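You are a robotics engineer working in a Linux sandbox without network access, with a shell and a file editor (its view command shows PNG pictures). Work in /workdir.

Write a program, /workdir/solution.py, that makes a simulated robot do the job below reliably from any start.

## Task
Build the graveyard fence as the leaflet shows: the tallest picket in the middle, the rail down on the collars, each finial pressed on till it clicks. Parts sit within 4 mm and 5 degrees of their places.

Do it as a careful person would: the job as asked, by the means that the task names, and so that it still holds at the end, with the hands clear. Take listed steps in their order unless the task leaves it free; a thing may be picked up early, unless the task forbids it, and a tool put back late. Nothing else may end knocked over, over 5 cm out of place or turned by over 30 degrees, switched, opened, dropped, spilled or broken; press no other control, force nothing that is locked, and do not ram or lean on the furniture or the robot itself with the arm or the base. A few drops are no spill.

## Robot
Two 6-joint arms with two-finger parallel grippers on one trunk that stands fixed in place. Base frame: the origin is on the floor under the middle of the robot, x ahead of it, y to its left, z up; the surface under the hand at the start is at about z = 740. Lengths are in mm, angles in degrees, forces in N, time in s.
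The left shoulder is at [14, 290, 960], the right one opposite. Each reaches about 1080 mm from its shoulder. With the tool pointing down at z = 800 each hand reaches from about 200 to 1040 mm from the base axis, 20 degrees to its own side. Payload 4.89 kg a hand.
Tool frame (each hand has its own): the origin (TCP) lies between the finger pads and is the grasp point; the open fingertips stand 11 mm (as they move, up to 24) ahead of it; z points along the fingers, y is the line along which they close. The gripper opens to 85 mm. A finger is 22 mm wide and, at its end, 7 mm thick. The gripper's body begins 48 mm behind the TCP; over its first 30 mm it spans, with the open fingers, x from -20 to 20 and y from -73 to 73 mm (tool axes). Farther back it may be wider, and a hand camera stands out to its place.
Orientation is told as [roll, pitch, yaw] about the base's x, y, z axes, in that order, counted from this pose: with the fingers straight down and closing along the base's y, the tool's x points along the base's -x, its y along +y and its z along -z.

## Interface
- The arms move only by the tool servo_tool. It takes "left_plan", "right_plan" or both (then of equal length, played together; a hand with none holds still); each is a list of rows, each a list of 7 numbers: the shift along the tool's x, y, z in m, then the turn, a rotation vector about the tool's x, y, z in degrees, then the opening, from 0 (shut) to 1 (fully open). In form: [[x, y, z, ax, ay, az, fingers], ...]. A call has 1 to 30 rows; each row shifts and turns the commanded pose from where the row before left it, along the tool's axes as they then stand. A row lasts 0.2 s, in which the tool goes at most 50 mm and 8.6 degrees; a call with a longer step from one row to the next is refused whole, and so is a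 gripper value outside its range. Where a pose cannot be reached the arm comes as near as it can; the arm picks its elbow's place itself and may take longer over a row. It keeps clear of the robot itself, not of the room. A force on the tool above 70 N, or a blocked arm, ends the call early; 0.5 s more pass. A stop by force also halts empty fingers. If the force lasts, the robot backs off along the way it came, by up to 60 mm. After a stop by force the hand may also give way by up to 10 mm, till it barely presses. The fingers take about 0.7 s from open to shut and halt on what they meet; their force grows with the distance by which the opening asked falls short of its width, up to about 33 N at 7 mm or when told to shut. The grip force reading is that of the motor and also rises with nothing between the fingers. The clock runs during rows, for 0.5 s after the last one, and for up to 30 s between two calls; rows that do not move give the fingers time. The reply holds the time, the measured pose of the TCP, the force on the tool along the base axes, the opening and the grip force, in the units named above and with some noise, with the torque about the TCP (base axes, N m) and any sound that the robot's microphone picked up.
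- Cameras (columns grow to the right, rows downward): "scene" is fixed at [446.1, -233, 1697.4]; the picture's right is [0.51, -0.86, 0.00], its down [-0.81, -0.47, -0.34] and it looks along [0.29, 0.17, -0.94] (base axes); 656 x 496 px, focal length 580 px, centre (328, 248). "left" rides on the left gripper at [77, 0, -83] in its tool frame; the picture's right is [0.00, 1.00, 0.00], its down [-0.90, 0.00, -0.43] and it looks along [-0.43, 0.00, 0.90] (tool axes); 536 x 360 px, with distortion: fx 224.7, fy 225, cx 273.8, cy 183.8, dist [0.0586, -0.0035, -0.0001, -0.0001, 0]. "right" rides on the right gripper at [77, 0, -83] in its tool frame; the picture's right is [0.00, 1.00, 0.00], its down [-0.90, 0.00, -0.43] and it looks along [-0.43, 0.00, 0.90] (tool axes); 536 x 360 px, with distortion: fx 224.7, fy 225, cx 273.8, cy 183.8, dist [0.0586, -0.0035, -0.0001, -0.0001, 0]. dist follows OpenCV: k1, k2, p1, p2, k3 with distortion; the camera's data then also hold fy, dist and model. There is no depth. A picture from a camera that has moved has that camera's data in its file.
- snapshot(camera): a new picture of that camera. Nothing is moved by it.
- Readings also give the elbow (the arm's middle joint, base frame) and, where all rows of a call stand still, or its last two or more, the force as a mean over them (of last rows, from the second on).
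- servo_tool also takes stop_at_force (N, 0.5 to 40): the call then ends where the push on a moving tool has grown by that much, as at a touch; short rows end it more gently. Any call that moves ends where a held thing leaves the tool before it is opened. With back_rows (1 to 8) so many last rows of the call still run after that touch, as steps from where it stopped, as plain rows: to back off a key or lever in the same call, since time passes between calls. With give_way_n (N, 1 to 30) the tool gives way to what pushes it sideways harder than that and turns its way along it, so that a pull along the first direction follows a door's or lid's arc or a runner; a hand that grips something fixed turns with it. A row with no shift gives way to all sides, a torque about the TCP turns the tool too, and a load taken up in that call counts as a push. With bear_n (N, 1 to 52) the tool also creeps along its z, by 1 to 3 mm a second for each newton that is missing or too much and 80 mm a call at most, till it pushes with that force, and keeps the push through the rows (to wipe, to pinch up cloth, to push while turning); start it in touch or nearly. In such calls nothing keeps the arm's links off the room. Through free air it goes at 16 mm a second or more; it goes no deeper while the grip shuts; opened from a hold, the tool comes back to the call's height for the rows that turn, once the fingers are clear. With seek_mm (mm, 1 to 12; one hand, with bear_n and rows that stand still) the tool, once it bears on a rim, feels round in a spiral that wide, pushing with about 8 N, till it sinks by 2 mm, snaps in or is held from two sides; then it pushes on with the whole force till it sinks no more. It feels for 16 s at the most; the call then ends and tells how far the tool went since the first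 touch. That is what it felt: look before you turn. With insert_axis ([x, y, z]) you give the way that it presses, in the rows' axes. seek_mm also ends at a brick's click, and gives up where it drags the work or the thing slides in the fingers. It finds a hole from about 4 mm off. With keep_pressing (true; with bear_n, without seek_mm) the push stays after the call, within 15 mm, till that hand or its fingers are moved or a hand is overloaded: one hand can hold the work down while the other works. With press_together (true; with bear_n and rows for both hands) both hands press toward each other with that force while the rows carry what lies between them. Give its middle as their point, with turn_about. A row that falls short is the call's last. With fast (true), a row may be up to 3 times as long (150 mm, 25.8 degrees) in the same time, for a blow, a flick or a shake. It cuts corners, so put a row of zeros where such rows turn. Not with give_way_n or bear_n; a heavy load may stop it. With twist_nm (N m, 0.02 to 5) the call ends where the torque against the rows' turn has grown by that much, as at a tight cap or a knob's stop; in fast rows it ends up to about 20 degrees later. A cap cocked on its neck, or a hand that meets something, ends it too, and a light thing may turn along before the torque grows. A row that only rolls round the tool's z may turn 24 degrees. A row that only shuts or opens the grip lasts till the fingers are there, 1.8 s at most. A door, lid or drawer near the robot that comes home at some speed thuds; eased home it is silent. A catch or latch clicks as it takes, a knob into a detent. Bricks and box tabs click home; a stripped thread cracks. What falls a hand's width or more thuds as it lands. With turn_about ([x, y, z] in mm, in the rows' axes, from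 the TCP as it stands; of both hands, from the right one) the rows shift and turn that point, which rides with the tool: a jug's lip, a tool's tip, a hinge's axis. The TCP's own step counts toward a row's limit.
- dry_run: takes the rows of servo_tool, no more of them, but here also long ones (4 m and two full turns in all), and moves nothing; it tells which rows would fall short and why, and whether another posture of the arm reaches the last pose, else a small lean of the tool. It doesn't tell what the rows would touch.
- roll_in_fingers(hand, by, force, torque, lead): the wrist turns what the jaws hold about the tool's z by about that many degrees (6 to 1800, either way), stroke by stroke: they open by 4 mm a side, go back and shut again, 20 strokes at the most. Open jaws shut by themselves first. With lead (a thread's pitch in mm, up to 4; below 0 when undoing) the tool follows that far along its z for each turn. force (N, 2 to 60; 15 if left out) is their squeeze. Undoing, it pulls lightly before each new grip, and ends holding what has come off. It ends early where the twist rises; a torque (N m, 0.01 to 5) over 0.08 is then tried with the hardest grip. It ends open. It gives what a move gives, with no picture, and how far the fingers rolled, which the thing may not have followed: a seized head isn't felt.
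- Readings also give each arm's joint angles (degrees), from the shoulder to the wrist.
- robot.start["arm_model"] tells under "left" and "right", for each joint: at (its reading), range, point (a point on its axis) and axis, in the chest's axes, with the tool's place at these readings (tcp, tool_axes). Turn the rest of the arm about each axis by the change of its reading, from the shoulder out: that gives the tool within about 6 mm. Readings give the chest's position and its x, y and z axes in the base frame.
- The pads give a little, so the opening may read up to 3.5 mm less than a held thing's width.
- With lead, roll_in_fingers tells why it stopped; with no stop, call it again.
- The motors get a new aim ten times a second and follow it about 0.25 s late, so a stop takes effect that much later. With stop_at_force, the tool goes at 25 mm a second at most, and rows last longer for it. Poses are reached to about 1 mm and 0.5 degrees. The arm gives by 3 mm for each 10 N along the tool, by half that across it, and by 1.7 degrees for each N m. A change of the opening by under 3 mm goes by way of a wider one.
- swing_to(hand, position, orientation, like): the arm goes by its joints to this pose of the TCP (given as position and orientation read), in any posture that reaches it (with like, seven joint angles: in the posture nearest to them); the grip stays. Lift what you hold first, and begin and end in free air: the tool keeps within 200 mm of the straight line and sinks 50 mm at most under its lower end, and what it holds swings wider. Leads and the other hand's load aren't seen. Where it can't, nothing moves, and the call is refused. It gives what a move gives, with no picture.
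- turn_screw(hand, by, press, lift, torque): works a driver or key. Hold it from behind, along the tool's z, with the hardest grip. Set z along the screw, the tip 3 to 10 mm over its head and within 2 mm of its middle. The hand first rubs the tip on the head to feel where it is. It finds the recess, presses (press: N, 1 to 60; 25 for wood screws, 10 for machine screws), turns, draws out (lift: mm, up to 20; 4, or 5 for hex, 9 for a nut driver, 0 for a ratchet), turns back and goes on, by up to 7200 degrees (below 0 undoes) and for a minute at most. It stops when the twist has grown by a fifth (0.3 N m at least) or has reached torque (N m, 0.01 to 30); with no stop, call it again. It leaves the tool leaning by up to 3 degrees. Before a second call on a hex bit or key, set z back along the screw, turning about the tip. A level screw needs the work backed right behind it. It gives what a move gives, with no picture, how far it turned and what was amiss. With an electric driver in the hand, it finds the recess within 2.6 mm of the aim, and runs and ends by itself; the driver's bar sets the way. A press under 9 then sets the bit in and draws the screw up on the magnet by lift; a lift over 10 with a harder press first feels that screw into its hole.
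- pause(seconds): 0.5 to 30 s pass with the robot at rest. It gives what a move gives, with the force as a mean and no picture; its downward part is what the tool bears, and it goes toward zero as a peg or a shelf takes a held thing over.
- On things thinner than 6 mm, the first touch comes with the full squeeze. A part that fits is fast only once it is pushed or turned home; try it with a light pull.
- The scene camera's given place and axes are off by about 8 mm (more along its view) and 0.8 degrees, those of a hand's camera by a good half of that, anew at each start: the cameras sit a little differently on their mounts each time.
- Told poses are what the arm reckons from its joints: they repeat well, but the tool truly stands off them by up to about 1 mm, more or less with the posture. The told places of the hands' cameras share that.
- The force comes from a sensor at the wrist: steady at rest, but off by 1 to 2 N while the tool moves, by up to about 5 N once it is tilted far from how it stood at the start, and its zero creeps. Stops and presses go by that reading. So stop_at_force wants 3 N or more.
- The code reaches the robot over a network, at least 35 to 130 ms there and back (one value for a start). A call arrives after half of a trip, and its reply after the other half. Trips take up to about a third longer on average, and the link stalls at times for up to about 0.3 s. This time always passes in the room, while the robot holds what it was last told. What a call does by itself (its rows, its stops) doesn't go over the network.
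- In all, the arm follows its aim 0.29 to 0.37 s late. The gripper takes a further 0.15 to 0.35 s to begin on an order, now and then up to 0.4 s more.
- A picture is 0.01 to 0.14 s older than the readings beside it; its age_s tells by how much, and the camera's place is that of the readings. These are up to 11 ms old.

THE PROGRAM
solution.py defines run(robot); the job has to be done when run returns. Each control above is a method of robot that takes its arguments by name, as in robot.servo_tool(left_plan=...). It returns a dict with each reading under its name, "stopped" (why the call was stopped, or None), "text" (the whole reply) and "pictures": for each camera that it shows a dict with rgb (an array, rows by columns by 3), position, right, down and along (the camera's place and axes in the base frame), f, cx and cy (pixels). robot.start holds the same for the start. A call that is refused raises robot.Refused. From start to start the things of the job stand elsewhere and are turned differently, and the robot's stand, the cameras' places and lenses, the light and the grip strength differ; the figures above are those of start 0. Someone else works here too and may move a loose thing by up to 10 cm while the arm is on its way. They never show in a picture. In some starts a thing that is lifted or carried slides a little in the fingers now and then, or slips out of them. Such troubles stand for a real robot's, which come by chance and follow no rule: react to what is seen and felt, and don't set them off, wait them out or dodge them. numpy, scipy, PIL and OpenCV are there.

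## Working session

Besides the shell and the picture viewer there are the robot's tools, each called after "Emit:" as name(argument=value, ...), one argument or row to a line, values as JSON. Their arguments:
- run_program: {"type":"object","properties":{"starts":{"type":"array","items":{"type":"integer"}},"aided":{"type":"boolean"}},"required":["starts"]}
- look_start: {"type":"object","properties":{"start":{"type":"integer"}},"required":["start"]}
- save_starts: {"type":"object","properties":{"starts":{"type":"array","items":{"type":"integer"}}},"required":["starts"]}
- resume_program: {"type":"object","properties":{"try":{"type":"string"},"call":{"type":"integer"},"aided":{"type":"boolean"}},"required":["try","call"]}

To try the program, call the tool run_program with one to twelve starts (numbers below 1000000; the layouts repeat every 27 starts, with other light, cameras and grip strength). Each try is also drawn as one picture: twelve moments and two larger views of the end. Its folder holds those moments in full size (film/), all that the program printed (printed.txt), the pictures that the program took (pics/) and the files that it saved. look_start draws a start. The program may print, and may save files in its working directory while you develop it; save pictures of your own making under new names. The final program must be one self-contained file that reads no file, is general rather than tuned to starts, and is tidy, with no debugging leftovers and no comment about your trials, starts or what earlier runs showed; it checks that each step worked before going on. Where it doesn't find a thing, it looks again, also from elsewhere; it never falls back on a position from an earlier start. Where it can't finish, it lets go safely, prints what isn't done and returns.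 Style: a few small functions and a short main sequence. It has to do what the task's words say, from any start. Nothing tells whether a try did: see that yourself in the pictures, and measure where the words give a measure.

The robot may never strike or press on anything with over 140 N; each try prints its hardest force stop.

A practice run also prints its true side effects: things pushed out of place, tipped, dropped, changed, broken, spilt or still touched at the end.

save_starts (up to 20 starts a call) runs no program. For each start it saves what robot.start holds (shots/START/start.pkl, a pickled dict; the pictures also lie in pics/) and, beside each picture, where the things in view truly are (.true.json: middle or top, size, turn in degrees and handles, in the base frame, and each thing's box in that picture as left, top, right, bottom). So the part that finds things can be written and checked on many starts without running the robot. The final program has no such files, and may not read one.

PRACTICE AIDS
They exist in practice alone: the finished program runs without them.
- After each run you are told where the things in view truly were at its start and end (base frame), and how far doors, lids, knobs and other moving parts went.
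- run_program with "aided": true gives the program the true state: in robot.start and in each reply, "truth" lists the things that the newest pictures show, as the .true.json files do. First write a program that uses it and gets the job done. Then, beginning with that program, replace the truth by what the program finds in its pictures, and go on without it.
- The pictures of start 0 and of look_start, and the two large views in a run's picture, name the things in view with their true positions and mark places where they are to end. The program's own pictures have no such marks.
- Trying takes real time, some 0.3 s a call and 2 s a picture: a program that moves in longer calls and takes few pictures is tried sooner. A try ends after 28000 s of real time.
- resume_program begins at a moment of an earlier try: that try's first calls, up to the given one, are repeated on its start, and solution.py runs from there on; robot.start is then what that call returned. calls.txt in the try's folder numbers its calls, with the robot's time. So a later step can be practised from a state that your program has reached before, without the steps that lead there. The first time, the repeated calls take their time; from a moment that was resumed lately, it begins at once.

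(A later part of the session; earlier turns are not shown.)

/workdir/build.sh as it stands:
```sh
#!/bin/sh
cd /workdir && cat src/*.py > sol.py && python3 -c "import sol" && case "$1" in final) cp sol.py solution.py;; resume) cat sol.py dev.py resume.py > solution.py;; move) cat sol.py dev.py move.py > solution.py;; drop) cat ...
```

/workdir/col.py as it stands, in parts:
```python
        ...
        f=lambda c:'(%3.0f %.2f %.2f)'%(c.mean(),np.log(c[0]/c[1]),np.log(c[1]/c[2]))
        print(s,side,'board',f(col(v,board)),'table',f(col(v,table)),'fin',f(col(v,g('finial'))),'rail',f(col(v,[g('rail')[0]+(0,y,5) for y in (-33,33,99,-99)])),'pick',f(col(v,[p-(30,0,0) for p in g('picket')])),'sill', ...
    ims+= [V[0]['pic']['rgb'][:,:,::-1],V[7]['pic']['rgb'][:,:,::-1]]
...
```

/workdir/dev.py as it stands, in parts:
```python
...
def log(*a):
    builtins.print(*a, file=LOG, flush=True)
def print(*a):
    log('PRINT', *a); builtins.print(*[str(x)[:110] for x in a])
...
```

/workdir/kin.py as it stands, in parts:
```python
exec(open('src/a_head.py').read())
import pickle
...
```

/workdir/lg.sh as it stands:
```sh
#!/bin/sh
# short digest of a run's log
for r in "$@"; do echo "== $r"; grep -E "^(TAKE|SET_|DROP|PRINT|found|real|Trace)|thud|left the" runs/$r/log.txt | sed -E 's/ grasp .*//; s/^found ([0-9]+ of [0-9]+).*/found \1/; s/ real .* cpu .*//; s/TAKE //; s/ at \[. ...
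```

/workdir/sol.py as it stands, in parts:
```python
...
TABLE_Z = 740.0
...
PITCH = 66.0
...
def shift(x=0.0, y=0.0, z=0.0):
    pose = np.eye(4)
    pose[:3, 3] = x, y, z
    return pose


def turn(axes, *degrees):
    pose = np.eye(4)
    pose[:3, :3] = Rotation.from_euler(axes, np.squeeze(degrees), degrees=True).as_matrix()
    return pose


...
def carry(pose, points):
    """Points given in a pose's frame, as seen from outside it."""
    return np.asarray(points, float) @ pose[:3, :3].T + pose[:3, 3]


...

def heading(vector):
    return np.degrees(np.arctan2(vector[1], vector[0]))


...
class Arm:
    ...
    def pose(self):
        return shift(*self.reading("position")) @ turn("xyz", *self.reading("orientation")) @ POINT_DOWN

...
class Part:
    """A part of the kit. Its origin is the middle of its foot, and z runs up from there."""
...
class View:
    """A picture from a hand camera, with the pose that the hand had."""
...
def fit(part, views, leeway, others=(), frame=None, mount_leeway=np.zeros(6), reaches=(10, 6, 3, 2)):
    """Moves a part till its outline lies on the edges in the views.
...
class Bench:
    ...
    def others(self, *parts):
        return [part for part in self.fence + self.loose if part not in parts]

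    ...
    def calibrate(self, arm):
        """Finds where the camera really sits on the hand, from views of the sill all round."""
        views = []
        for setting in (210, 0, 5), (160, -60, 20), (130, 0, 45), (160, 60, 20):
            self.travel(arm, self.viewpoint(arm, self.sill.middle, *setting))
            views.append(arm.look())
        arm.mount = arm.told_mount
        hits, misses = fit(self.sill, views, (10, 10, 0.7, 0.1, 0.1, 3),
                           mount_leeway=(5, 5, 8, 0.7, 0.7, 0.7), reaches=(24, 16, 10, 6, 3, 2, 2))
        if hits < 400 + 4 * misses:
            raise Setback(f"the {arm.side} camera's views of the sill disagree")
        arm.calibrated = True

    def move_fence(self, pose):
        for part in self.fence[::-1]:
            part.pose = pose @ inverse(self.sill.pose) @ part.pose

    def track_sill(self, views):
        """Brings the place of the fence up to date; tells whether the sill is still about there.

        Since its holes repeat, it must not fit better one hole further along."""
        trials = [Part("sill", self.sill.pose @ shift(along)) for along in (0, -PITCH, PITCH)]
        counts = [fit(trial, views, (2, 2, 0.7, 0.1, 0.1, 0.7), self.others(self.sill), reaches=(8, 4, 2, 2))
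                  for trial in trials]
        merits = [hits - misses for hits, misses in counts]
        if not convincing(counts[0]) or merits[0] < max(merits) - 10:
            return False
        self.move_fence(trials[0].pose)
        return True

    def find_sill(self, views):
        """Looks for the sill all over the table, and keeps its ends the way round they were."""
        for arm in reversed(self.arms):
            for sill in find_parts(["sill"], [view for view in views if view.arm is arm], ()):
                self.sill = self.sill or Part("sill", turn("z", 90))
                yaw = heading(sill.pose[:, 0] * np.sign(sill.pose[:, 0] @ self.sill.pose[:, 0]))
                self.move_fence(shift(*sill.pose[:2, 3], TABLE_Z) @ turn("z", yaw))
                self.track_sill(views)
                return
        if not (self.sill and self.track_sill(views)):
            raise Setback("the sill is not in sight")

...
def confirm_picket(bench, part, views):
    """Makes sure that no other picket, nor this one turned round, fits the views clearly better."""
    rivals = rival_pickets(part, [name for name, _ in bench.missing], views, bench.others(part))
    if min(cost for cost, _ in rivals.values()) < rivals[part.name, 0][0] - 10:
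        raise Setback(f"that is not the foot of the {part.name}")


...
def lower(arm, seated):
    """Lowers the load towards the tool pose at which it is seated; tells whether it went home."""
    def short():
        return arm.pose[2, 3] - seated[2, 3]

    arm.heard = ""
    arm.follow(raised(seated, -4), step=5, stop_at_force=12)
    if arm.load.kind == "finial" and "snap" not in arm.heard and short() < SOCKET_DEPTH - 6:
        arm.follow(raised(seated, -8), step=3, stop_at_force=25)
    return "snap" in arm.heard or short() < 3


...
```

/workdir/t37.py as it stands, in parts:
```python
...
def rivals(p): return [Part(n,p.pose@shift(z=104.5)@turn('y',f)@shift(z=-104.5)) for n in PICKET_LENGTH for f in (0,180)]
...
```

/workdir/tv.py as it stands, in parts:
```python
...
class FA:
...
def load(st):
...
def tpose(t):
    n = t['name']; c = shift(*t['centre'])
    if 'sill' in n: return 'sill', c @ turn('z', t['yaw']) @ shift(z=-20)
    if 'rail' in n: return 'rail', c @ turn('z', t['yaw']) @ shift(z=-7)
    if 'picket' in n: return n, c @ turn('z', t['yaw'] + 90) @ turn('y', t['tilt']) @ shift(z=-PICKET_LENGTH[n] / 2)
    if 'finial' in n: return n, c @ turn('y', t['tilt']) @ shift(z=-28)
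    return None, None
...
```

```bash
cd /workdir && grep -B32 "^PRINT Setback" runs/026_start1014/log.txt | grep -v -E " miss " | cut -c1-150; grep -E "fit sill \[(7|11)," runs/026_start1014/log.txt
```

```text
  fit medium picket [27] 128 4 moved [ 0.1  0.4  0.4 -0.  -0.   0. ] err [1.8 0.  0.3] tilt 89.9/90
  fit medium picket [26, 27] 358 8 moved [ 0.4 -0.1 -0.3  0.1 -0.1  0.2] err [ 1.5 -0.2 -0. ] tilt 89.8/90
   send 72 r 2  t219 [693.7   5.7 780. ] F [-0.6  0.9  1.8] w 28.0  
   send 74 r 6  t222 [693.5   5.4 830.5] F [-0.4  0.8  1.1] w 16.0  
INSTALL ('medium picket', -1) real 384 cpu 67
   send 75 r 28  t228 [ 887.8 -245.4  866.5] F [ 1.6  0.6 -2.2] w 16.0  
  look 28 call 76
  fit medium picket [28] 38 0 moved [-1.1  0.5  0.3  0.1  1.   0.1] err [-0.5  0.6  2.1] tilt 1.4/1
  fit sill [28] 190 10 moved [-2.9 -0.2 -2.   0.  -0.  -0.2] err [-1.9 -1.9  2.5] tilt 0.4/0
  fit sill [28] 146 10 moved [-3.   0.2 -1.8  0.   0.  -0.1] err [  0.3 -67.9   3.1] tilt 0.4/0
  fit sill [28] 151 82 moved [-3.5  0.  -1.7  0.  -0.1 -0.1] err [-4.5 63.4  2.4] tilt 0.3/0
   send 77 r 5  t230 [ 938.7 -246.5  860.4] F [ 1.3  0.9 -2.4] w 16.0  
  look 29 call 78
  fit medium picket [29] 73 0 moved [-0.   0.  -0.  -0.   0.  -0.2] err [0.  0.  2.3] tilt 0.3/1
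  fit sill [28, 29] 328 65 moved [-0.6  1.3  0.7  0.1  0.1 -0.3] err [-3.1 -2.5  3.3] tilt 0.6/0
  fit sill [28, 29] 246 66 moved [-0.5  1.6  1.   0.2 -0.  -0. ] err [ -1.1 -68.4   3.9] tilt 0.4/0
  fit sill [28, 29] 283 188 moved [-2.7  1.3  1.   0.1  0.1 -0.5] err [-5.3 61.4  3.2] tilt 0.5/0
   send 79 r 2  t232 [ 937.8 -247.2  854.1] F [ 1.5  1.1 -2.6] w 16.0  
   send 80 r 9 {'stop_at_force': 12} t235 [ 939.3 -246.2  818.4] F [8.9 3.8 1.2] w 16.0  
   send 82 r 5  t238 [ 911.9 -310.1  857. ] F [ 1.7  1.5 -2.2] w 28.4  
  look 30 call 83
  fit medium picket [30] 136 36 moved [-1.2 -2.2 -2.7 -2.9 -4.2  0. ] err [ -5.  -10.    0.3] tilt 4.5/0
  fit medium picket [30] 98 69 moved [-1.3 -1.9 -0.3 -3.9 -5.8  0. ] err [ -6.9 -12.9  14.4] tilt 6.5/0
  fit medium picket [30] 101 68 moved [-1.3 -1.8 -0.3 -3.9 -5.7  0. ] err [ -6.9 -12.6  26.5] tilt 6.3/0
  fit medium picket [30] 113 62 moved [-1.3 -1.7 -3.2 -3.8 -5.4  0. ] err [ -6.9 -12.3  35.6] tilt 6.1/0
PRINT Setback: the medium picket does not sit right
  fit sill [7, 8, 9, 10] 981 59 moved [ 5.1 -2.  -4.4  0.1 -0.1  0.3] err [-1.   0.9  5.1] tilt 0.1/0
  fit sill [11, 12, 13, 14] 1019 18 moved [-1.1 -0.7 -3.4  0.  -0.  -0.5] err [-0.2 -0.2  1.6] tilt 0.1/0
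```

```bash
cd /workdir && cat > t39.py <<'EOF'
"""calibration: sill error with and without levelling"""
from rp import *
from multiprocessing import Pool
cv2.setNumThreads(1)
def level(p): return shift(*p[:2,3],TABLE_Z)@turn('z',heading(p[:,0]))
def one(run):
    R=pickle.load(open(f'runs/{run}/rec.pkl','rb')); A={}; V=[]
    for r in R[:15]:
        a=A.setdefault(r['side'],FA(r['side'],r['mount'])); a.wood,a.pose,a.w=r['wood'],r['T'],r['w']; V.append(View(a,r['pic']))
    if len(V)<15: return
    T={(t['name'],tuple(t['centre'])):t for r in R[:7] for t in r['truth']}.values()
    ts=[t for t in T if 'sill' in t['name']][0]; start=R[7]['parts'][0][1]; out=[]
    def pick(a):
        e=[]
        for t in T:
            if 'picket' in t['name']:
                p=Part(*tpose(t)); m=p.middle; fit(p,[v for v in V[:7] if v.arm is a],(3,3,3,.5,.5,.5),reaches=(4,3,2)); e.append(p.middle-m)
        return np.median(e,0)
    for mode in 0,1,2:
        s=Part('sill',start.copy()); row=[]
        for vs in V[7:11],V[11:15]:
            a=vs[0].arm; a.mount=a.told_mount
            if mode: s.pose=level(s.pose)
            c=fit(s,vs,(10,10,(.7,.7,.15)[mode],.1,.1,3),mount_leeway=(5,5,8,.7,.7,.7),reaches=(24,16,10,6,3,2,2))
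            row.append(np.r_[carry(s.pose,(0,0,20))-ts['centre'],c[1],pick(a) if a.side=='left' else (0,0,0)])
        out.append(row)
    return run,start[2,3]-740,np.array(out)
if __name__=='__main__':
    O=[o for o in Pool(2).map(one,[f.split('/')[1] for f in sorted(glob.glob('runs/02[1236]*/rec.pkl')+glob.glob('runs/017*/rec.pkl'))],1) if o]
    pickle.dump(O,open('v/t39.pkl','wb')); E=np.array([o[2] for o in O]); print('start z',np.array([o[1] for o in O]).round(0))
    for m in range(3):
        for a in range(2): print('mode',m,'LR'[a],'mean',E[:,m,a].mean(0),'sd',E[:,m,a].std(0),'max',abs(E[:,m,a]).max(0))
EOF
OMP_NUM_THREADS=1 OPENBLAS_NUM_THREADS=1 python3 t39.py
```

```text
start z [ 0.  0.  0.  0.  0.  0.  0.  0.  0.  0.  0.  0.  0.  0.  0.  0.  0.  0.  0.  0.  0.  0.  0.  0.  0.  0.  0.  0. -4. -2.  3. -5.  5.  0.  9. -4.]
mode 0 L mean [-0.12 -0.04 -0.05 36.53 -0.4   0.17 -0.19] sd [ 0.51  0.55  1.   94.97  0.63  0.61  1.31] max [  1.28   1.77   5.06 588.     1.78   1.84   5.46]
mode 0 R mean [-0.05 -0.02 -0.12 26.36  0.01 -0.04 -0.11] sd [ 0.53  0.52  0.68 66.22  0.04  0.26  0.67] max [  1.86   1.79   2.21 414.     0.26   1.57   4.1 ]
mode 1 L mean [-0.07 -0.09 -0.16 35.64 -0.42  0.12 -0.37] sd [ 0.5   0.52  0.43 94.93  0.63  0.55  0.71] max [  1.28   1.77   1.06 588.     1.78   1.5    2.  ]
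mode 1 R mean [-0.04 -0.02 -0.13 26.11  0.01 -0.04 -0.12] sd [ 0.53  0.51  0.6  66.02  0.05  0.25  0.68] max [  1.92   1.78   2.27 413.     0.28   1.53   4.15]
mode 2 L mean [-0.1  -0.06 -0.03 35.64 -0.45  0.14 -0.25] sd [ 0.53  0.52  0.08 95.13  0.7   0.56  0.66] max [  1.32   1.77   0.24 589.     1.88   1.62   1.88]
mode 2 R mean [-0.08 -0.05 -0.01 27.44 -0.01 -0.06 -0.05] sd [ 0.55  0.59  0.09 70.23  0.09  0.38  0.32] max [  2.08   2.42   0.31 439.     0.53   2.32   1.97]
```

```bash
cd /workdir && python3 - <<'EOF'
def sub(f, a, b):
    s=open('src/'+f).read(); assert s.count(a)==1,(f,a,s.count(a)); open('src/'+f,'w').write(s.replace(a,b))
sub('a_head.py','''def heading(vector):''','''def on_table(pose):
    """The nearest pose that stands flat on the table."""
    return shift(*pose[:2, 3], TABLE_Z) @ turn("z", heading(pose[:, 0]))


def heading(vector):''')
sub('g_bench.py','''        arm.mount = arm.told_mount
        hits, misses = fit(self.sill, views, (10, 10, 0.7, 0.1, 0.1, 3),''','''        arm.mount = arm.told_mount
        self.move_fence(on_table(self.sill.pose))
        hits, misses = fit(self.sill, views, (10, 10, 0.4, 0.1, 0.1, 3),''')
sub('g_bench.py','''        trials = [Part("sill", self.sill.pose @ shift(along)) for along in (0, -PITCH, PITCH)]
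        counts = [fit(trial, views, (2, 2, 0.7, 0.1, 0.1, 0.7), self.others(self.sill), reaches=(8, 4, 2, 2))
                  for trial in trials]
''','''        rivals = [Part("sill", on_table(self.sill.pose) @ shift(along)) for along in (0, -PITCH, PITCH)]
        counts = [fit(rival, views, (2, 2, 0.7, 0.1, 0.1, 0.7), self.others(self.sill), reaches=(8, 4, 2, 2))
                  for rival in rivals]
''')
sub('g_bench.py','self.move_fence(trials[0].pose)','self.move_fence(rivals[0].pose)')
sub('g_bench.py','''                yaw = heading(sill.pose[:, 0] * np.sign(sill.pose[:, 0] @ self.sill.pose[:, 0]))
                self.move_fence(shift(*sill.pose[:2, 3], TABLE_Z) @ turn("z", yaw))
''','''                flip = 180 if sill.pose[:, 0] @ self.sill.pose[:, 0] < 0 else 0
                self.move_fence(on_table(sill.pose) @ turn("z", flip))
''')
sub('h_act.py','rivals[part.name, 0][0] - 10:','rivals[part.name, 0][0] - 20:')
sub('h_act.py','f"that is not the foot of the {part.name}"','f"the {part.name} does not look as it did"')
EOF
./build.sh && awk 'length>110' sol.py; grep -n -i -E "left the tool" runs/0*/printed.txt | cut -c1-100 | tail -20; grep -h -B3 "left the" runs/0{17,21,22,23}*/log.txt | grep -E "send" | grep -E "left the" | cut -c1-110
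```

```text
runs/004_start9/printed.txt:7:STOP stopped in row 5 (left hand): the held thing left the tool; the c
runs/004_start9/printed.txt:40:STOP stopped in row 5 (left hand): the held thing left the tool; the 
runs/011_start65/printed.txt:1:Setback: stopped in row 12 (right hand): the held thing left the tool
runs/012_start35/printed.txt:3:Setback: stopped in row 14 (left hand): the held thing left the tool;
runs/015_start35/printed.txt:2:Setback: stopped in row 5 (left hand): the held thing left the tool; 
runs/016_start41/printed.txt:3:Setback: stopped in row 5 (right hand): the held thing left the tool;
runs/016_start41/printed.txt:4:Setback: stopped in row 15 (right hand): the held thing left the tool
runs/017_start36/printed.txt:1:Setback: stopped in row 6 (left hand): the held thing left the tool; 
runs/017_start36/printed.txt:2:Setback: stopped in row 10 (right hand): the held thing left the tool
runs/021_start243/printed.txt:1:Setback: stopped in row 14 (right hand): the held thing left the too
runs/021_start249/printed.txt:1:Setback: stopped in row 10 (right hand): the held thing left the too
runs/021_start59/printed.txt:1:Setback: stopped in row 16 (left hand): the held thing left the tool;
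runs/023_start207/printed.txt:2:Setback: stopped in row 11 (right hand): the held thing left the too
runs/023_start207/printed.txt:3:Setback: stopped in row 13 (left hand): the held thing left the tool
runs/025_start1015/printed.txt:1:Setback: stopped in row 1 (right hand): the held thing left the too
runs/025_start1016/printed.txt:4:Setback: stopped in row 12 (left hand): the held thing left the too
   send 138 l 6  t293 [618.1 -96.2 830.2] F [ 0.9 -0.1  0.4] w 0.0  stopped in row 6 (left hand): the held thi
   send 243 r 16  t498 [ 597.6 -210.4  916.7] F [ 0.2  0.8 -0.1] w 0.0  stopped in row 10 (right hand): the he
   send 227 r 14  t474 [ 870.2 -134.5 1013.4] F [-1.  -0.1  1.3] w 0.0 thud stopped in row 14 (right hand): th
   send 181 r 13  t352 [ 668.2 -398.4  934.1] F [-0.1  0.2  0.7] w 0.0  stopped in row 10 (right hand): the he
   send 171 l 16  t394 [763.2 253.2 963.7] F [-0.4 -1.6 -1. ] w 0.0 thud stopped in row 16 (left hand): the he
   send 215 r 11  t504 [ 790.3 -232.5  961.4] F [ 0.6 -0.4  0.4] w 0.0  stopped in row 11 (right hand): the he
   send 301 l 29  t698 [ 706.2 -198.9  884.1] F [0.8 1.2 2.1] w 0.0  stopped in row 13 (left hand): the held t
```

```bash
cd /workdir && python3 - <<'EOF'
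import glob,re
n=s=0
for f in sorted(glob.glob('runs/02[1236]*/log.txt')+glob.glob('runs/017*/log.txt')):
    for part in open(f).read().split('\nINSTALL ')[1:]:
        part=part.split('\nTAKE ')[0]
        if part.startswith("('finial") and 'stop_at_force' in part:
            n+=1; s+='snap' in part
            if 'snap' not in part: print(f,[l[:120] for l in part.split('\n') if 'stop_at' in l or 'PRINT' in l][:4])
print(n,s)
def sub(f, a, b):
    s=open('src/'+f).read(); assert s.count(a)==1,(f,a,s.count(a)); open('src/'+f,'w').write(s.replace(a,b))
sub('h_act.py','return "snap" in arm.heard or short() < 3','return "snap" in arm.heard or -6 < short() < 3')
EOF
./build.sh; cp sol.py cand_v2.py
```

```text
165 165
```

Emit:
run_program(
  starts=[1014,1017,247,59,36,1019],
  aided=true,
)

```text
start 1014: the program ran to its end; ended at 533 s after 247 calls; force stops 0; side effects: none; picture: runs/027_start1014/film.png
truly, at the start (base frame, mm): fence sill middle [944.0, -165.0, 760.0], turned -88.0 degrees; short picket middle [702.0, 109.0, 765.0], turned -87.0 degrees; medium picket middle [719.0, 9.0, 765.0], turned -87.0 degrees; tall picket middle [724.0, 160.0, 765.0], turned -87.0 degrees; medium picket middle [717.0, 59.0, 765.0], turned -87.0 degrees; short picket middle [709.0, -41.0, 765.0], turned -87.0 degrees; fence rail middle [808.0, -241.0, 764.0], turned -87.0 degrees; finial middle [567.0, -378.0, 768.0], turned 131.0 degrees; finial middle [726.0, -324.0, 777.0], turned -115.0 degrees; finial middle [667.0, -354.0, 777.0], turned -114.0 degrees; finial middle [624.0, -108.0, 777.0], turned -153.0 degrees; finial middle [753.0, -269.0, 777.0], turned -119.0 degrees; blue jeans middle [770.0, 328.0, 804.0], its own corners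 (two of the hem, then the upper outer ends) [[726.0, 243.0, 807.0], [702.0, 265.0, 808.0], [865.0, 310.0, 812.0], [863.0, 297.0, 819.0]], the middle of its top edge [871.0, 419.0, 809.0], 25% lying open; folded blue jeans middle [761.0, 329.0, 779.0], turned -89.0 degrees; folded blue jeans middle [767.0, 339.0, 753.0], turned -91.0 degrees; parts board middle [736.0, -105.0, 752.0], turned -87.0 degrees
truly, at the end (base frame, mm): fence sill middle [944.0, -165.0, 760.0], turned -88.0 degrees; short picket middle [939.0, -33.0, 831.0], turned -106.0 degrees; medium picket middle [946.0, -231.0, 844.0], turned -34.0 degrees; tall picket middle [944.0, -165.0, 857.0], turned -119.0 degrees; medium picket middle [941.0, -99.0, 844.0], turned -117.0 degrees; short picket middle [949.0, -297.0, 831.0], turned -107.0 degrees; fence rail middle [944.0, -165.0, 864.0], turned -88.0 degrees; finial middle [939.0, -33.0, 926.0], turned 164.0 degrees; finial middle [941.0, -99.0, 951.0], turned -82.0 degrees; finial middle [949.0, -297.0, 926.0], turned -107.0 degrees; finial middle [945.0, -165.0, 976.0], turned -155.0 degrees; finial middle [946.0, -231.0, 951.0], turned -111.0 degrees; parts board middle [736.0, -105.0, 752.0], turned -87.0 degrees; leaflet middle [1110.0, -95.0, 873.0], turned -90.0 degrees
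The fence is built.

start 1017: the program ran to its end; ended at 509 s after 245 calls; force stops 0; side effects: none; picture: runs/027_start1017/film.png
truly, at the start (base frame, mm): fence sill middle [869.0, -100.0, 760.0], turned -99.0 degrees; short picket middle [630.0, 145.0, 765.0], turned -90.0 degrees; medium picket middle [643.0, 45.0, 765.0], turned -90.0 degrees; tall picket middle [655.0, 195.0, 765.0], turned -90.0 degrees; medium picket middle [643.0, 95.0, 765.0], turned -90.0 degrees; short picket middle [630.0, -5.0, 765.0], turned -90.0 degrees; fence rail middle [526.0, -215.0, 752.0], turned -90.0 degrees; finial middle [669.0, -297.0, 777.0], turned -112.0 degrees; finial middle [582.0, -319.0, 777.0], turned -14.0 degrees; finial middle [515.0, -7.0, 768.0], turned -19.0 degrees; finial middle [745.0, -216.0, 777.0], turned 51.0 degrees; finial middle [671.0, -206.0, 777.0], turned 44.0 degrees; blue jeans middle [720.0, 379.0, 804.0], its own corners (two of the hem, then the upper outer ends) [[676.0, 293.0, 807.0], [652.0, 316.0, 808.0], [815.0, 360.0, 812.0], [813.0, 347.0, 819.0]], the middle of its top edge [821.0, 469.0, 809.0], 25% lying open; folded blue jeans middle [711.0, 379.0, 779.0], turned -89.0 degrees; folded blue jeans middle [717.0, 389.0, 753.0], turned -91.0 degrees; orange t-shirt middle [702.0, -521.0, 793.0], its own corners (two of the hem, then the upper outer ends) [[822.0, -501.0, 795.0], [818.0, -566.0, 790.0], [731.0, -592.0, 791.0], [736.0, -450.0, 793.0]], the middle of its top edge [827.0, -522.0, 789.0], 27% lying open
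truly, at the end (base frame, mm): fence sill middle [869.0, -100.0, 760.0], turned -99.0 degrees; short picket middle [848.0, -231.0, 831.0], turned -104.0 degrees; medium picket middle [880.0, -35.0, 844.0], turned -104.0 degrees; tall picket middle [869.0, -100.0, 857.0], turned -118.0 degrees; medium picket middle [859.0, -165.0, 844.0], turned -106.0 degrees; short picket middle [890.0, 30.0, 831.0], turned -105.0 degrees; fence rail middle [869.0, -101.0, 864.0], turned 81.0 degrees; finial middle [848.0, -231.0, 926.0], turned -104.0 degrees; finial middle [890.0, 30.0, 926.0], turned -4.0 degrees; finial middle [870.0, -100.0, 976.0], turned -34.0 degrees; finial middle [880.0, -35.0, 951.0], turned 48.0 degrees; finial middle [859.0, -165.0, 951.0], turned 41.0 degrees; parts board middle [654.0, -70.0, 752.0], turned -90.0 degrees; blue jeans middle [720.0, 379.0, 804.0], its own corners (two of the hem, then the upper outer ends) [[676.0, 293.0, 807.0], [652.0, 316.0, 808.0], [815.0, 360.0, 812.0], [813.0, 347.0, 819.0]], the middle of its top edge [821.0, 469.0, 809.0], 25% lying open
The fence is built.

start 247: the program ran to its end; ended at 545 s after 251 calls; force stops 0; side effects: none; picture: runs/027_start247/film.png
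truly, at the start (base frame, mm): fence sill middle [761.0, -83.0, 760.0], turned -89.0 degrees; short picket middle [530.0, 95.0, 765.0], turned -90.0 degrees; medium picket middle [543.0, -5.0, 765.0], turned -90.0 degrees; tall picket middle [555.0, 145.0, 765.0], turned -90.0 degrees; medium picket middle [543.0, 45.0, 765.0], turned -90.0 degrees; short picket middle [531.0, -55.0, 765.0], turned -90.0 degrees; fence rail middle [619.0, -259.0, 764.0], turned -90.0 degrees; finial middle [464.0, -110.0, 777.0], turned 48.0 degrees; finial middle [684.0, -326.0, 768.0], turned 124.0 degrees; finial middle [562.0, -297.0, 777.0], turned -62.0 degrees; finial middle [434.0, -440.0, 768.0], turned -162.0 degrees; finial middle [488.0, -162.0, 777.0], turned 65.0 degrees; blue jeans middle [620.0, 329.0, 804.0], its own corners (two of the hem, then the upper outer ends) [[576.0, 243.0, 807.0], [552.0, 266.0, 808.0], [715.0, 310.0, 812.0], [713.0, 297.0, 819.0]], the middle of its top edge [721.0, 419.0, 809.0], 25% lying open; orange t-shirt middle [602.0, -571.0, 793.0], its own corners (two of the hem, then the upper outer ends) [[722.0, -551.0, 795.0], [718.0, -616.0, 790.0], [631.0, -642.0, 791.0], [636.0, -500.0, 793.0]], the middle of its top edge [727.0, -572.0, 789.0], 27% lying open; folded blue jeans middle [611.0, 329.0, 779.0], turned -89.0 degrees; folded orange t-shirt middle [611.0, -578.0, 771.0], turned -89.0 degrees
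truly, at the end (base frame, mm): fence sill middle [761.0, -83.0, 760.0], turned -89.0 degrees; short picket middle [763.0, -215.0, 831.0], turned -83.0 degrees; medium picket middle [762.0, -149.0, 844.0], turned -71.0 degrees; tall picket middle [761.0, -84.0, 857.0], turned -119.0 degrees; medium picket middle [760.0, -17.0, 844.0], turned -83.0 degrees; short picket middle [758.0, 48.0, 831.0], turned -81.0 degrees; fence rail middle [760.0, -83.0, 864.0], turned -89.0 degrees; finial middle [761.0, -150.0, 951.0], turned -3.0 degrees; finial middle [763.0, -215.0, 926.0], turned 131.0 degrees; finial middle [758.0, 49.0, 926.0], turned -40.0 degrees; finial middle [761.0, -83.0, 976.0], turned -46.0 degrees; finial middle [760.0, -17.0, 951.0], turned 108.0 degrees; parts board middle [554.0, -120.0, 752.0], turned -90.0 degrees; blue jeans middle [620.0, 329.0, 804.0], its own corners (two of the hem, then the upper outer ends) [[576.0, 243.0, 807.0], [552.0, 266.0, 808.0], [715.0, 310.0, 812.0], [713.0, 297.0, 819.0]], the middle of its top edge [721.0, 419.0, 809.0], 25% lying open; leaflet middle [926.0, -169.0, 873.0], turned -89.0 degrees; folded blue jeans middle [611.0, 329.0, 779.0], turned -89.0 degrees
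The fence is built.

start 59: the program ran to its end; ended at 584 s after 262 calls; force stops 0; side effects: none; picture: runs/027_start59/film.png
truly, at the start (base frame, mm): fence sill middle [814.0, 119.0, 760.0], turned 87.0 degrees; short picket middle [581.0, 195.0, 765.0], turned -90.0 degrees; medium picket middle [593.0, 95.0, 765.0], turned -90.0 degrees; tall picket middle [606.0, 245.0, 765.0], turned -90.0 degrees; medium picket middle [593.0, 145.0, 765.0], turned -90.0 degrees; short picket middle [581.0, 45.0, 765.0], turned -90.0 degrees; fence rail middle [669.0, -159.0, 764.0], turned -90.0 degrees; finial middle [461.0, -76.0, 768.0], turned -169.0 degrees; finial middle [814.0, -165.0, 768.0], turned -174.0 degrees; finial middle [779.0, -85.0, 752.0], turned -62.0 degrees; finial middle [508.0, -222.0, 777.0], turned 45.0 degrees; finial middle [578.0, -54.0, 777.0], turned 93.0 degrees; blue jeans middle [670.0, 428.0, 804.0], its own corners (two of the hem, then the upper outer ends) [[626.0, 343.0, 807.0], [602.0, 365.0, 808.0], [765.0, 410.0, 812.0], [763.0, 397.0, 819.0]], the middle of its top edge [771.0, 519.0, 809.0], 25% lying open; folded blue jeans middle [661.0, 429.0, 779.0], turned -89.0 degrees; folded blue jeans middle [667.0, 439.0, 753.0], turned -91.0 degrees; parts board middle [604.0, -20.0, 752.0], turned -90.0 degrees
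truly, at the end (base frame, mm): fence sill middle [814.0, 119.0, 760.0], turned 87.0 degrees; short picket middle [808.0, -13.0, 831.0], turned -98.0 degrees; medium picket middle [817.0, 185.0, 844.0], turned -87.0 degrees; tall picket middle [814.0, 119.0, 856.0], turned -86.0 degrees; medium picket middle [811.0, 53.0, 844.0], turned -99.0 degrees; short picket middle [820.0, 251.0, 831.0], turned -110.0 degrees; fence rail middle [814.0, 119.0, 864.0], turned -93.0 degrees; finial middle [817.0, 185.0, 951.0], turned -154.0 degrees; finial middle [811.0, 53.0, 951.0], turned -170.0 degrees; finial middle [814.0, 119.0, 976.0], turned -103.0 degrees; finial middle [808.0, -13.0, 926.0], turned 63.0 degrees; finial middle [820.0, 250.0, 926.0], turned 120.0 degrees; orange t-shirt middle [651.0, -472.0, 793.0], its own corners (two of the hem, then the upper outer ends) [[772.0, -451.0, 795.0], [768.0, -516.0, 790.0], [681.0, -543.0, 791.0], [686.0, -400.0, 793.0]], the middle of its top edge [777.0, -472.0, 789.0], 27% lying open; blue jeans middle [670.0, 428.0, 804.0], its own corners (two of the hem, then the upper outer ends) [[626.0, 343.0, 807.0], [602.0, 365.0, 808.0], [765.0, 410.0, 812.0], [763.0, 397.0, 819.0]], the middle of its top edge [771.0, 519.0, 809.0], 25% lying open; parts board middle [604.0, -20.0, 752.0], turned -90.0 degrees; folded blue jeans middle [661.0, 429.0, 779.0], turned -89.0 degrees
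The fence is built.

start 36: the program ran to its end; ended at 530 s after 250 calls; force stops 0; side effects: none; picture: runs/027_start36/film.png
truly, at the start (base frame, mm): fence sill middle [760.0, -54.0, 760.0], turned -90.0 degrees; short picket middle [531.0, 145.0, 765.0], turned -90.0 degrees; medium picket middle [543.0, 45.0, 765.0], turned -90.0 degrees; tall picket middle [556.0, 195.0, 765.0], turned -90.0 degrees; medium picket middle [543.0, 95.0, 765.0], turned -90.0 degrees; short picket middle [531.0, -5.0, 765.0], turned -90.0 degrees; fence rail middle [619.0, -209.0, 764.0], turned -90.0 degrees; finial middle [480.0, -317.0, 777.0], turned 93.0 degrees; finial middle [539.0, -263.0, 777.0], turned 90.0 degrees; finial middle [410.0, -187.0, 768.0], turned 141.0 degrees; finial middle [463.0, -146.0, 777.0], turned 75.0 degrees; finial middle [412.0, -21.0, 768.0], turned 108.0 degrees; orange t-shirt middle [601.0, -522.0, 793.0], its own corners (two of the hem, then the upper outer ends) [[722.0, -501.0, 795.0], [718.0, -566.0, 790.0], [631.0, -593.0, 791.0], [636.0, -450.0, 793.0]], the middle of its top edge [727.0, -522.0, 789.0], 27% lying open; folded orange t-shirt middle [611.0, -528.0, 771.0], turned -89.0 degrees; blue jeans middle [620.0, 378.0, 804.0], its own corners (two of the hem, then the upper outer ends) [[576.0, 293.0, 807.0], [552.0, 315.0, 808.0], [715.0, 360.0, 812.0], [713.0, 347.0, 819.0]], the middle of its top edge [721.0, 469.0, 809.0], 25% lying open; folded orange t-shirt middle [619.0, -523.0, 750.0], turned -91.0 degrees
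truly, at the end (base frame, mm): fence sill middle [760.0, -54.0, 760.0], turned -90.0 degrees; short picket middle [760.0, 78.0, 831.0], turned -96.0 degrees; medium picket middle [760.0, 12.0, 844.0], turned -108.0 degrees; tall picket middle [760.0, -54.0, 857.0], turned -121.0 degrees; medium picket middle [759.0, -120.0, 844.0], turned -72.0 degrees; short picket middle [758.0, -186.0, 831.0], turned -85.0 degrees; fence rail middle [759.0, -54.0, 864.0], turned -90.0 degrees; finial middle [759.0, -120.0, 951.0], turned 159.0 degrees; finial middle [760.0, 78.0, 926.0], turned 107.0 degrees; finial middle [760.0, -54.0, 976.0], turned 170.0 degrees; finial middle [758.0, -186.0, 926.0], turned 92.0 degrees; finial middle [760.0, 12.0, 951.0], turned 89.0 degrees; parts board middle [554.0, -70.0, 752.0], turned -90.0 degrees; blue jeans middle [620.0, 378.0, 804.0], its own corners (two of the hem, then the upper outer ends) [[576.0, 293.0, 807.0], [552.0, 315.0, 808.0], [715.0, 360.0, 812.0], [713.0, 347.0, 819.0]], the middle of its top edge [721.0, 469.0, 809.0], 25% lying open; folded blue jeans middle [611.0, 379.0, 779.0], turned -89.0 degrees; folded blue jeans middle [617.0, 389.0, 753.0], turned -91.0 degrees
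The fence is built.

start 1019: the program ran to its end; ended at 525 s after 257 calls; force stops 0; side effects: none; picture: runs/027_start1019/film.png
truly, at the start (base frame, mm): fence sill middle [823.0, -62.0, 760.0], turned -96.0 degrees; short picket middle [581.0, 145.0, 765.0], turned -90.0 degrees; medium picket middle [593.0, 45.0, 765.0], turned -90.0 degrees; tall picket middle [606.0, 195.0, 765.0], turned -90.0 degrees; medium picket middle [593.0, 95.0, 765.0], turned -90.0 degrees; short picket middle [581.0, -5.0, 765.0], turned -90.0 degrees; fence rail middle [669.0, -209.0, 764.0], turned -90.0 degrees; finial middle [606.0, -284.0, 777.0], turned 164.0 degrees; finial middle [540.0, -291.0, 777.0], turned -112.0 degrees; finial middle [522.0, -204.0, 777.0], turned -11.0 degrees; finial middle [459.0, -73.0, 768.0], turned -153.0 degrees; finial middle [617.0, -213.0, 777.0], turned 130.0 degrees; orange t-shirt middle [651.0, -522.0, 793.0], its own corners (two of the hem, then the upper outer ends) [[772.0, -501.0, 795.0], [768.0, -566.0, 790.0], [681.0, -593.0, 791.0], [686.0, -450.0, 793.0]], the middle of its top edge [777.0, -522.0, 789.0], 27% lying open; folded orange t-shirt middle [661.0, -528.0, 771.0], turned -89.0 degrees; folded orange t-shirt middle [669.0, -523.0, 750.0], turned -91.0 degrees; blue jeans middle [670.0, 378.0, 804.0], its own corners (two of the hem, then the upper outer ends) [[626.0, 293.0, 807.0], [602.0, 315.0, 808.0], [765.0, 360.0, 812.0], [763.0, 347.0, 819.0]], the middle of its top edge [771.0, 469.0, 809.0], 25% lying open
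truly, at the end (base frame, mm): fence sill middle [823.0, -62.0, 760.0], turned -96.0 degrees; short picket middle [838.0, 70.0, 831.0], turned -103.0 degrees; medium picket middle [816.0, -127.0, 844.0], turned -78.0 degrees; tall picket middle [824.0, -61.0, 856.0], turned -114.0 degrees; medium picket middle [831.0, 4.0, 844.0], turned -102.0 degrees; short picket middle [809.0, -193.0, 831.0], turned -77.0 degrees; fence rail middle [823.0, -61.0, 864.0], turned -96.0 degrees; finial middle [838.0, 70.0, 926.0], turned 176.0 degrees; finial middle [816.0, -127.0, 951.0], turned -88.0 degrees; finial middle [831.0, 4.0, 951.0], turned -11.0 degrees; finial middle [824.0, -61.0, 976.0], turned -166.0 degrees; finial middle [809.0, -193.0, 926.0], turned 132.0 degrees; parts board middle [604.0, -70.0, 752.0], turned -90.0 degrees; blue jeans middle [670.0, 378.0, 804.0], its own corners (two of the hem, then the upper outer ends) [[626.0, 293.0, 807.0], [602.0, 315.0, 808.0], [765.0, 360.0, 812.0], [763.0, 347.0, 819.0]], the middle of its top edge [771.0, 469.0, 809.0], 25% lying open; folded blue jeans middle [661.0, 379.0, 779.0], turned -89.0 degrees
The fence is built.
```

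```bash
cd /workdir; for s in 1014 1017 247 59 36 1019; do echo "$s $(./lg.sh 027_start$s | tail -1) $(grep -E '^RIVALS tall.* 8 ' runs/027_start$s/log.txt | cut -c22-)"; done; cat drop.py
```

```text
1014 descents 11 installs 11 m:1108/217 m~:1008/173 s:947/189 s~:887/167 t:1282/259 t~:1149/190
1017 descents 11 installs 11 m:1074/224 m~:1044/187 s:948/206 s~:923/163 t:1275/265 t~:1129/202
247 descents 11 installs 11 m:887/217 m~:896/185 s:755/186 s~:787/138 t:1087/247 t~:989/234
59 descents 11 installs 11 m:943/226 m~:878/181 s:779/197 s~:820/155 t:1109/262 t~:973/186
36 descents 11 installs 11 m:847/232 m~:760/185 s:744/188 s~:669/148 t:1054/253 t~:926/211
1019 descents 11 installs 11 m:951/216 m~:943/185 s:820/197 s~:842/165 t:1173/258 t~:1022/188


# ================= practice only: let go of parts on the way, to test the recovery
ATTEMPTS = 9
_send2 = Arm.send
def send(self, rows, **o):
    if 'rng' not in LAST: LAST['rng'] = np.random.default_rng(int(self.robot.start['pictures']['left']['rgb'].sum())); LAST['drops'] = 0
    rng = LAST['rng']
    if self.load is None or self.opening: LAST['fuse'] = None
    elif LAST.get('fuse') is None:
        doomed = LAST['drops'] < 4 and LAST.get('last') != len(LAST['bench'].built) and rng.random() < {'picket': .3, 'rail': .5, 'finial': .35}[self.load.kind]
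        LAST['fuse'] = int(rng.integers(4, 44)) if doomed else 10 ** 6
    if LAST.get('fuse') is not None and len(rows) > 1:
        k = LAST['fuse']; LAST['fuse'] -= len(rows)
        if k < len(rows):
            LAST['drops'] += 1; LAST['last'] = len(LAST['bench'].built); LAST['fuse'] = None
            wide = (self.held_width + 8) / 85
            if o: plan = [[*map(float, r), 0.] for r in rows[:min(k, len(rows) - 4)]] + [[0.] * 6 + [wide]]
            else: plan = [[*map(float, r), wide * (i >= k)] for i, r in enumerate(rows[:k + 3])]
            self.reply = self.robot.servo_tool(**{self.side + '_plan': plan}); LAST['n'] += 1
            log('DROP', self.load.name, 'at', (self.pose @ self.hold)[:3, 3], 'descent' if o else '', self.reply.get('heard'))
            self.aim = self.pose; self.opening = wide * 85
            raise Setback('test drop ' + self.load.name)
    return _send2(self, rows, **o)
Arm.send = send
```

```bash
cd /workdir && sed -i "s/LAST\['drops'\] < 4/LAST['drops'] < 2/; s/{'picket': .3, 'rail': .5, 'finial': .35}/{'picket': .6, 'rail': .0, 'finial': .0}/; s/ATTEMPTS = 9/ATTEMPTS = 7/" drop.py && ./build.sh drop
```

```text
(no output)
```

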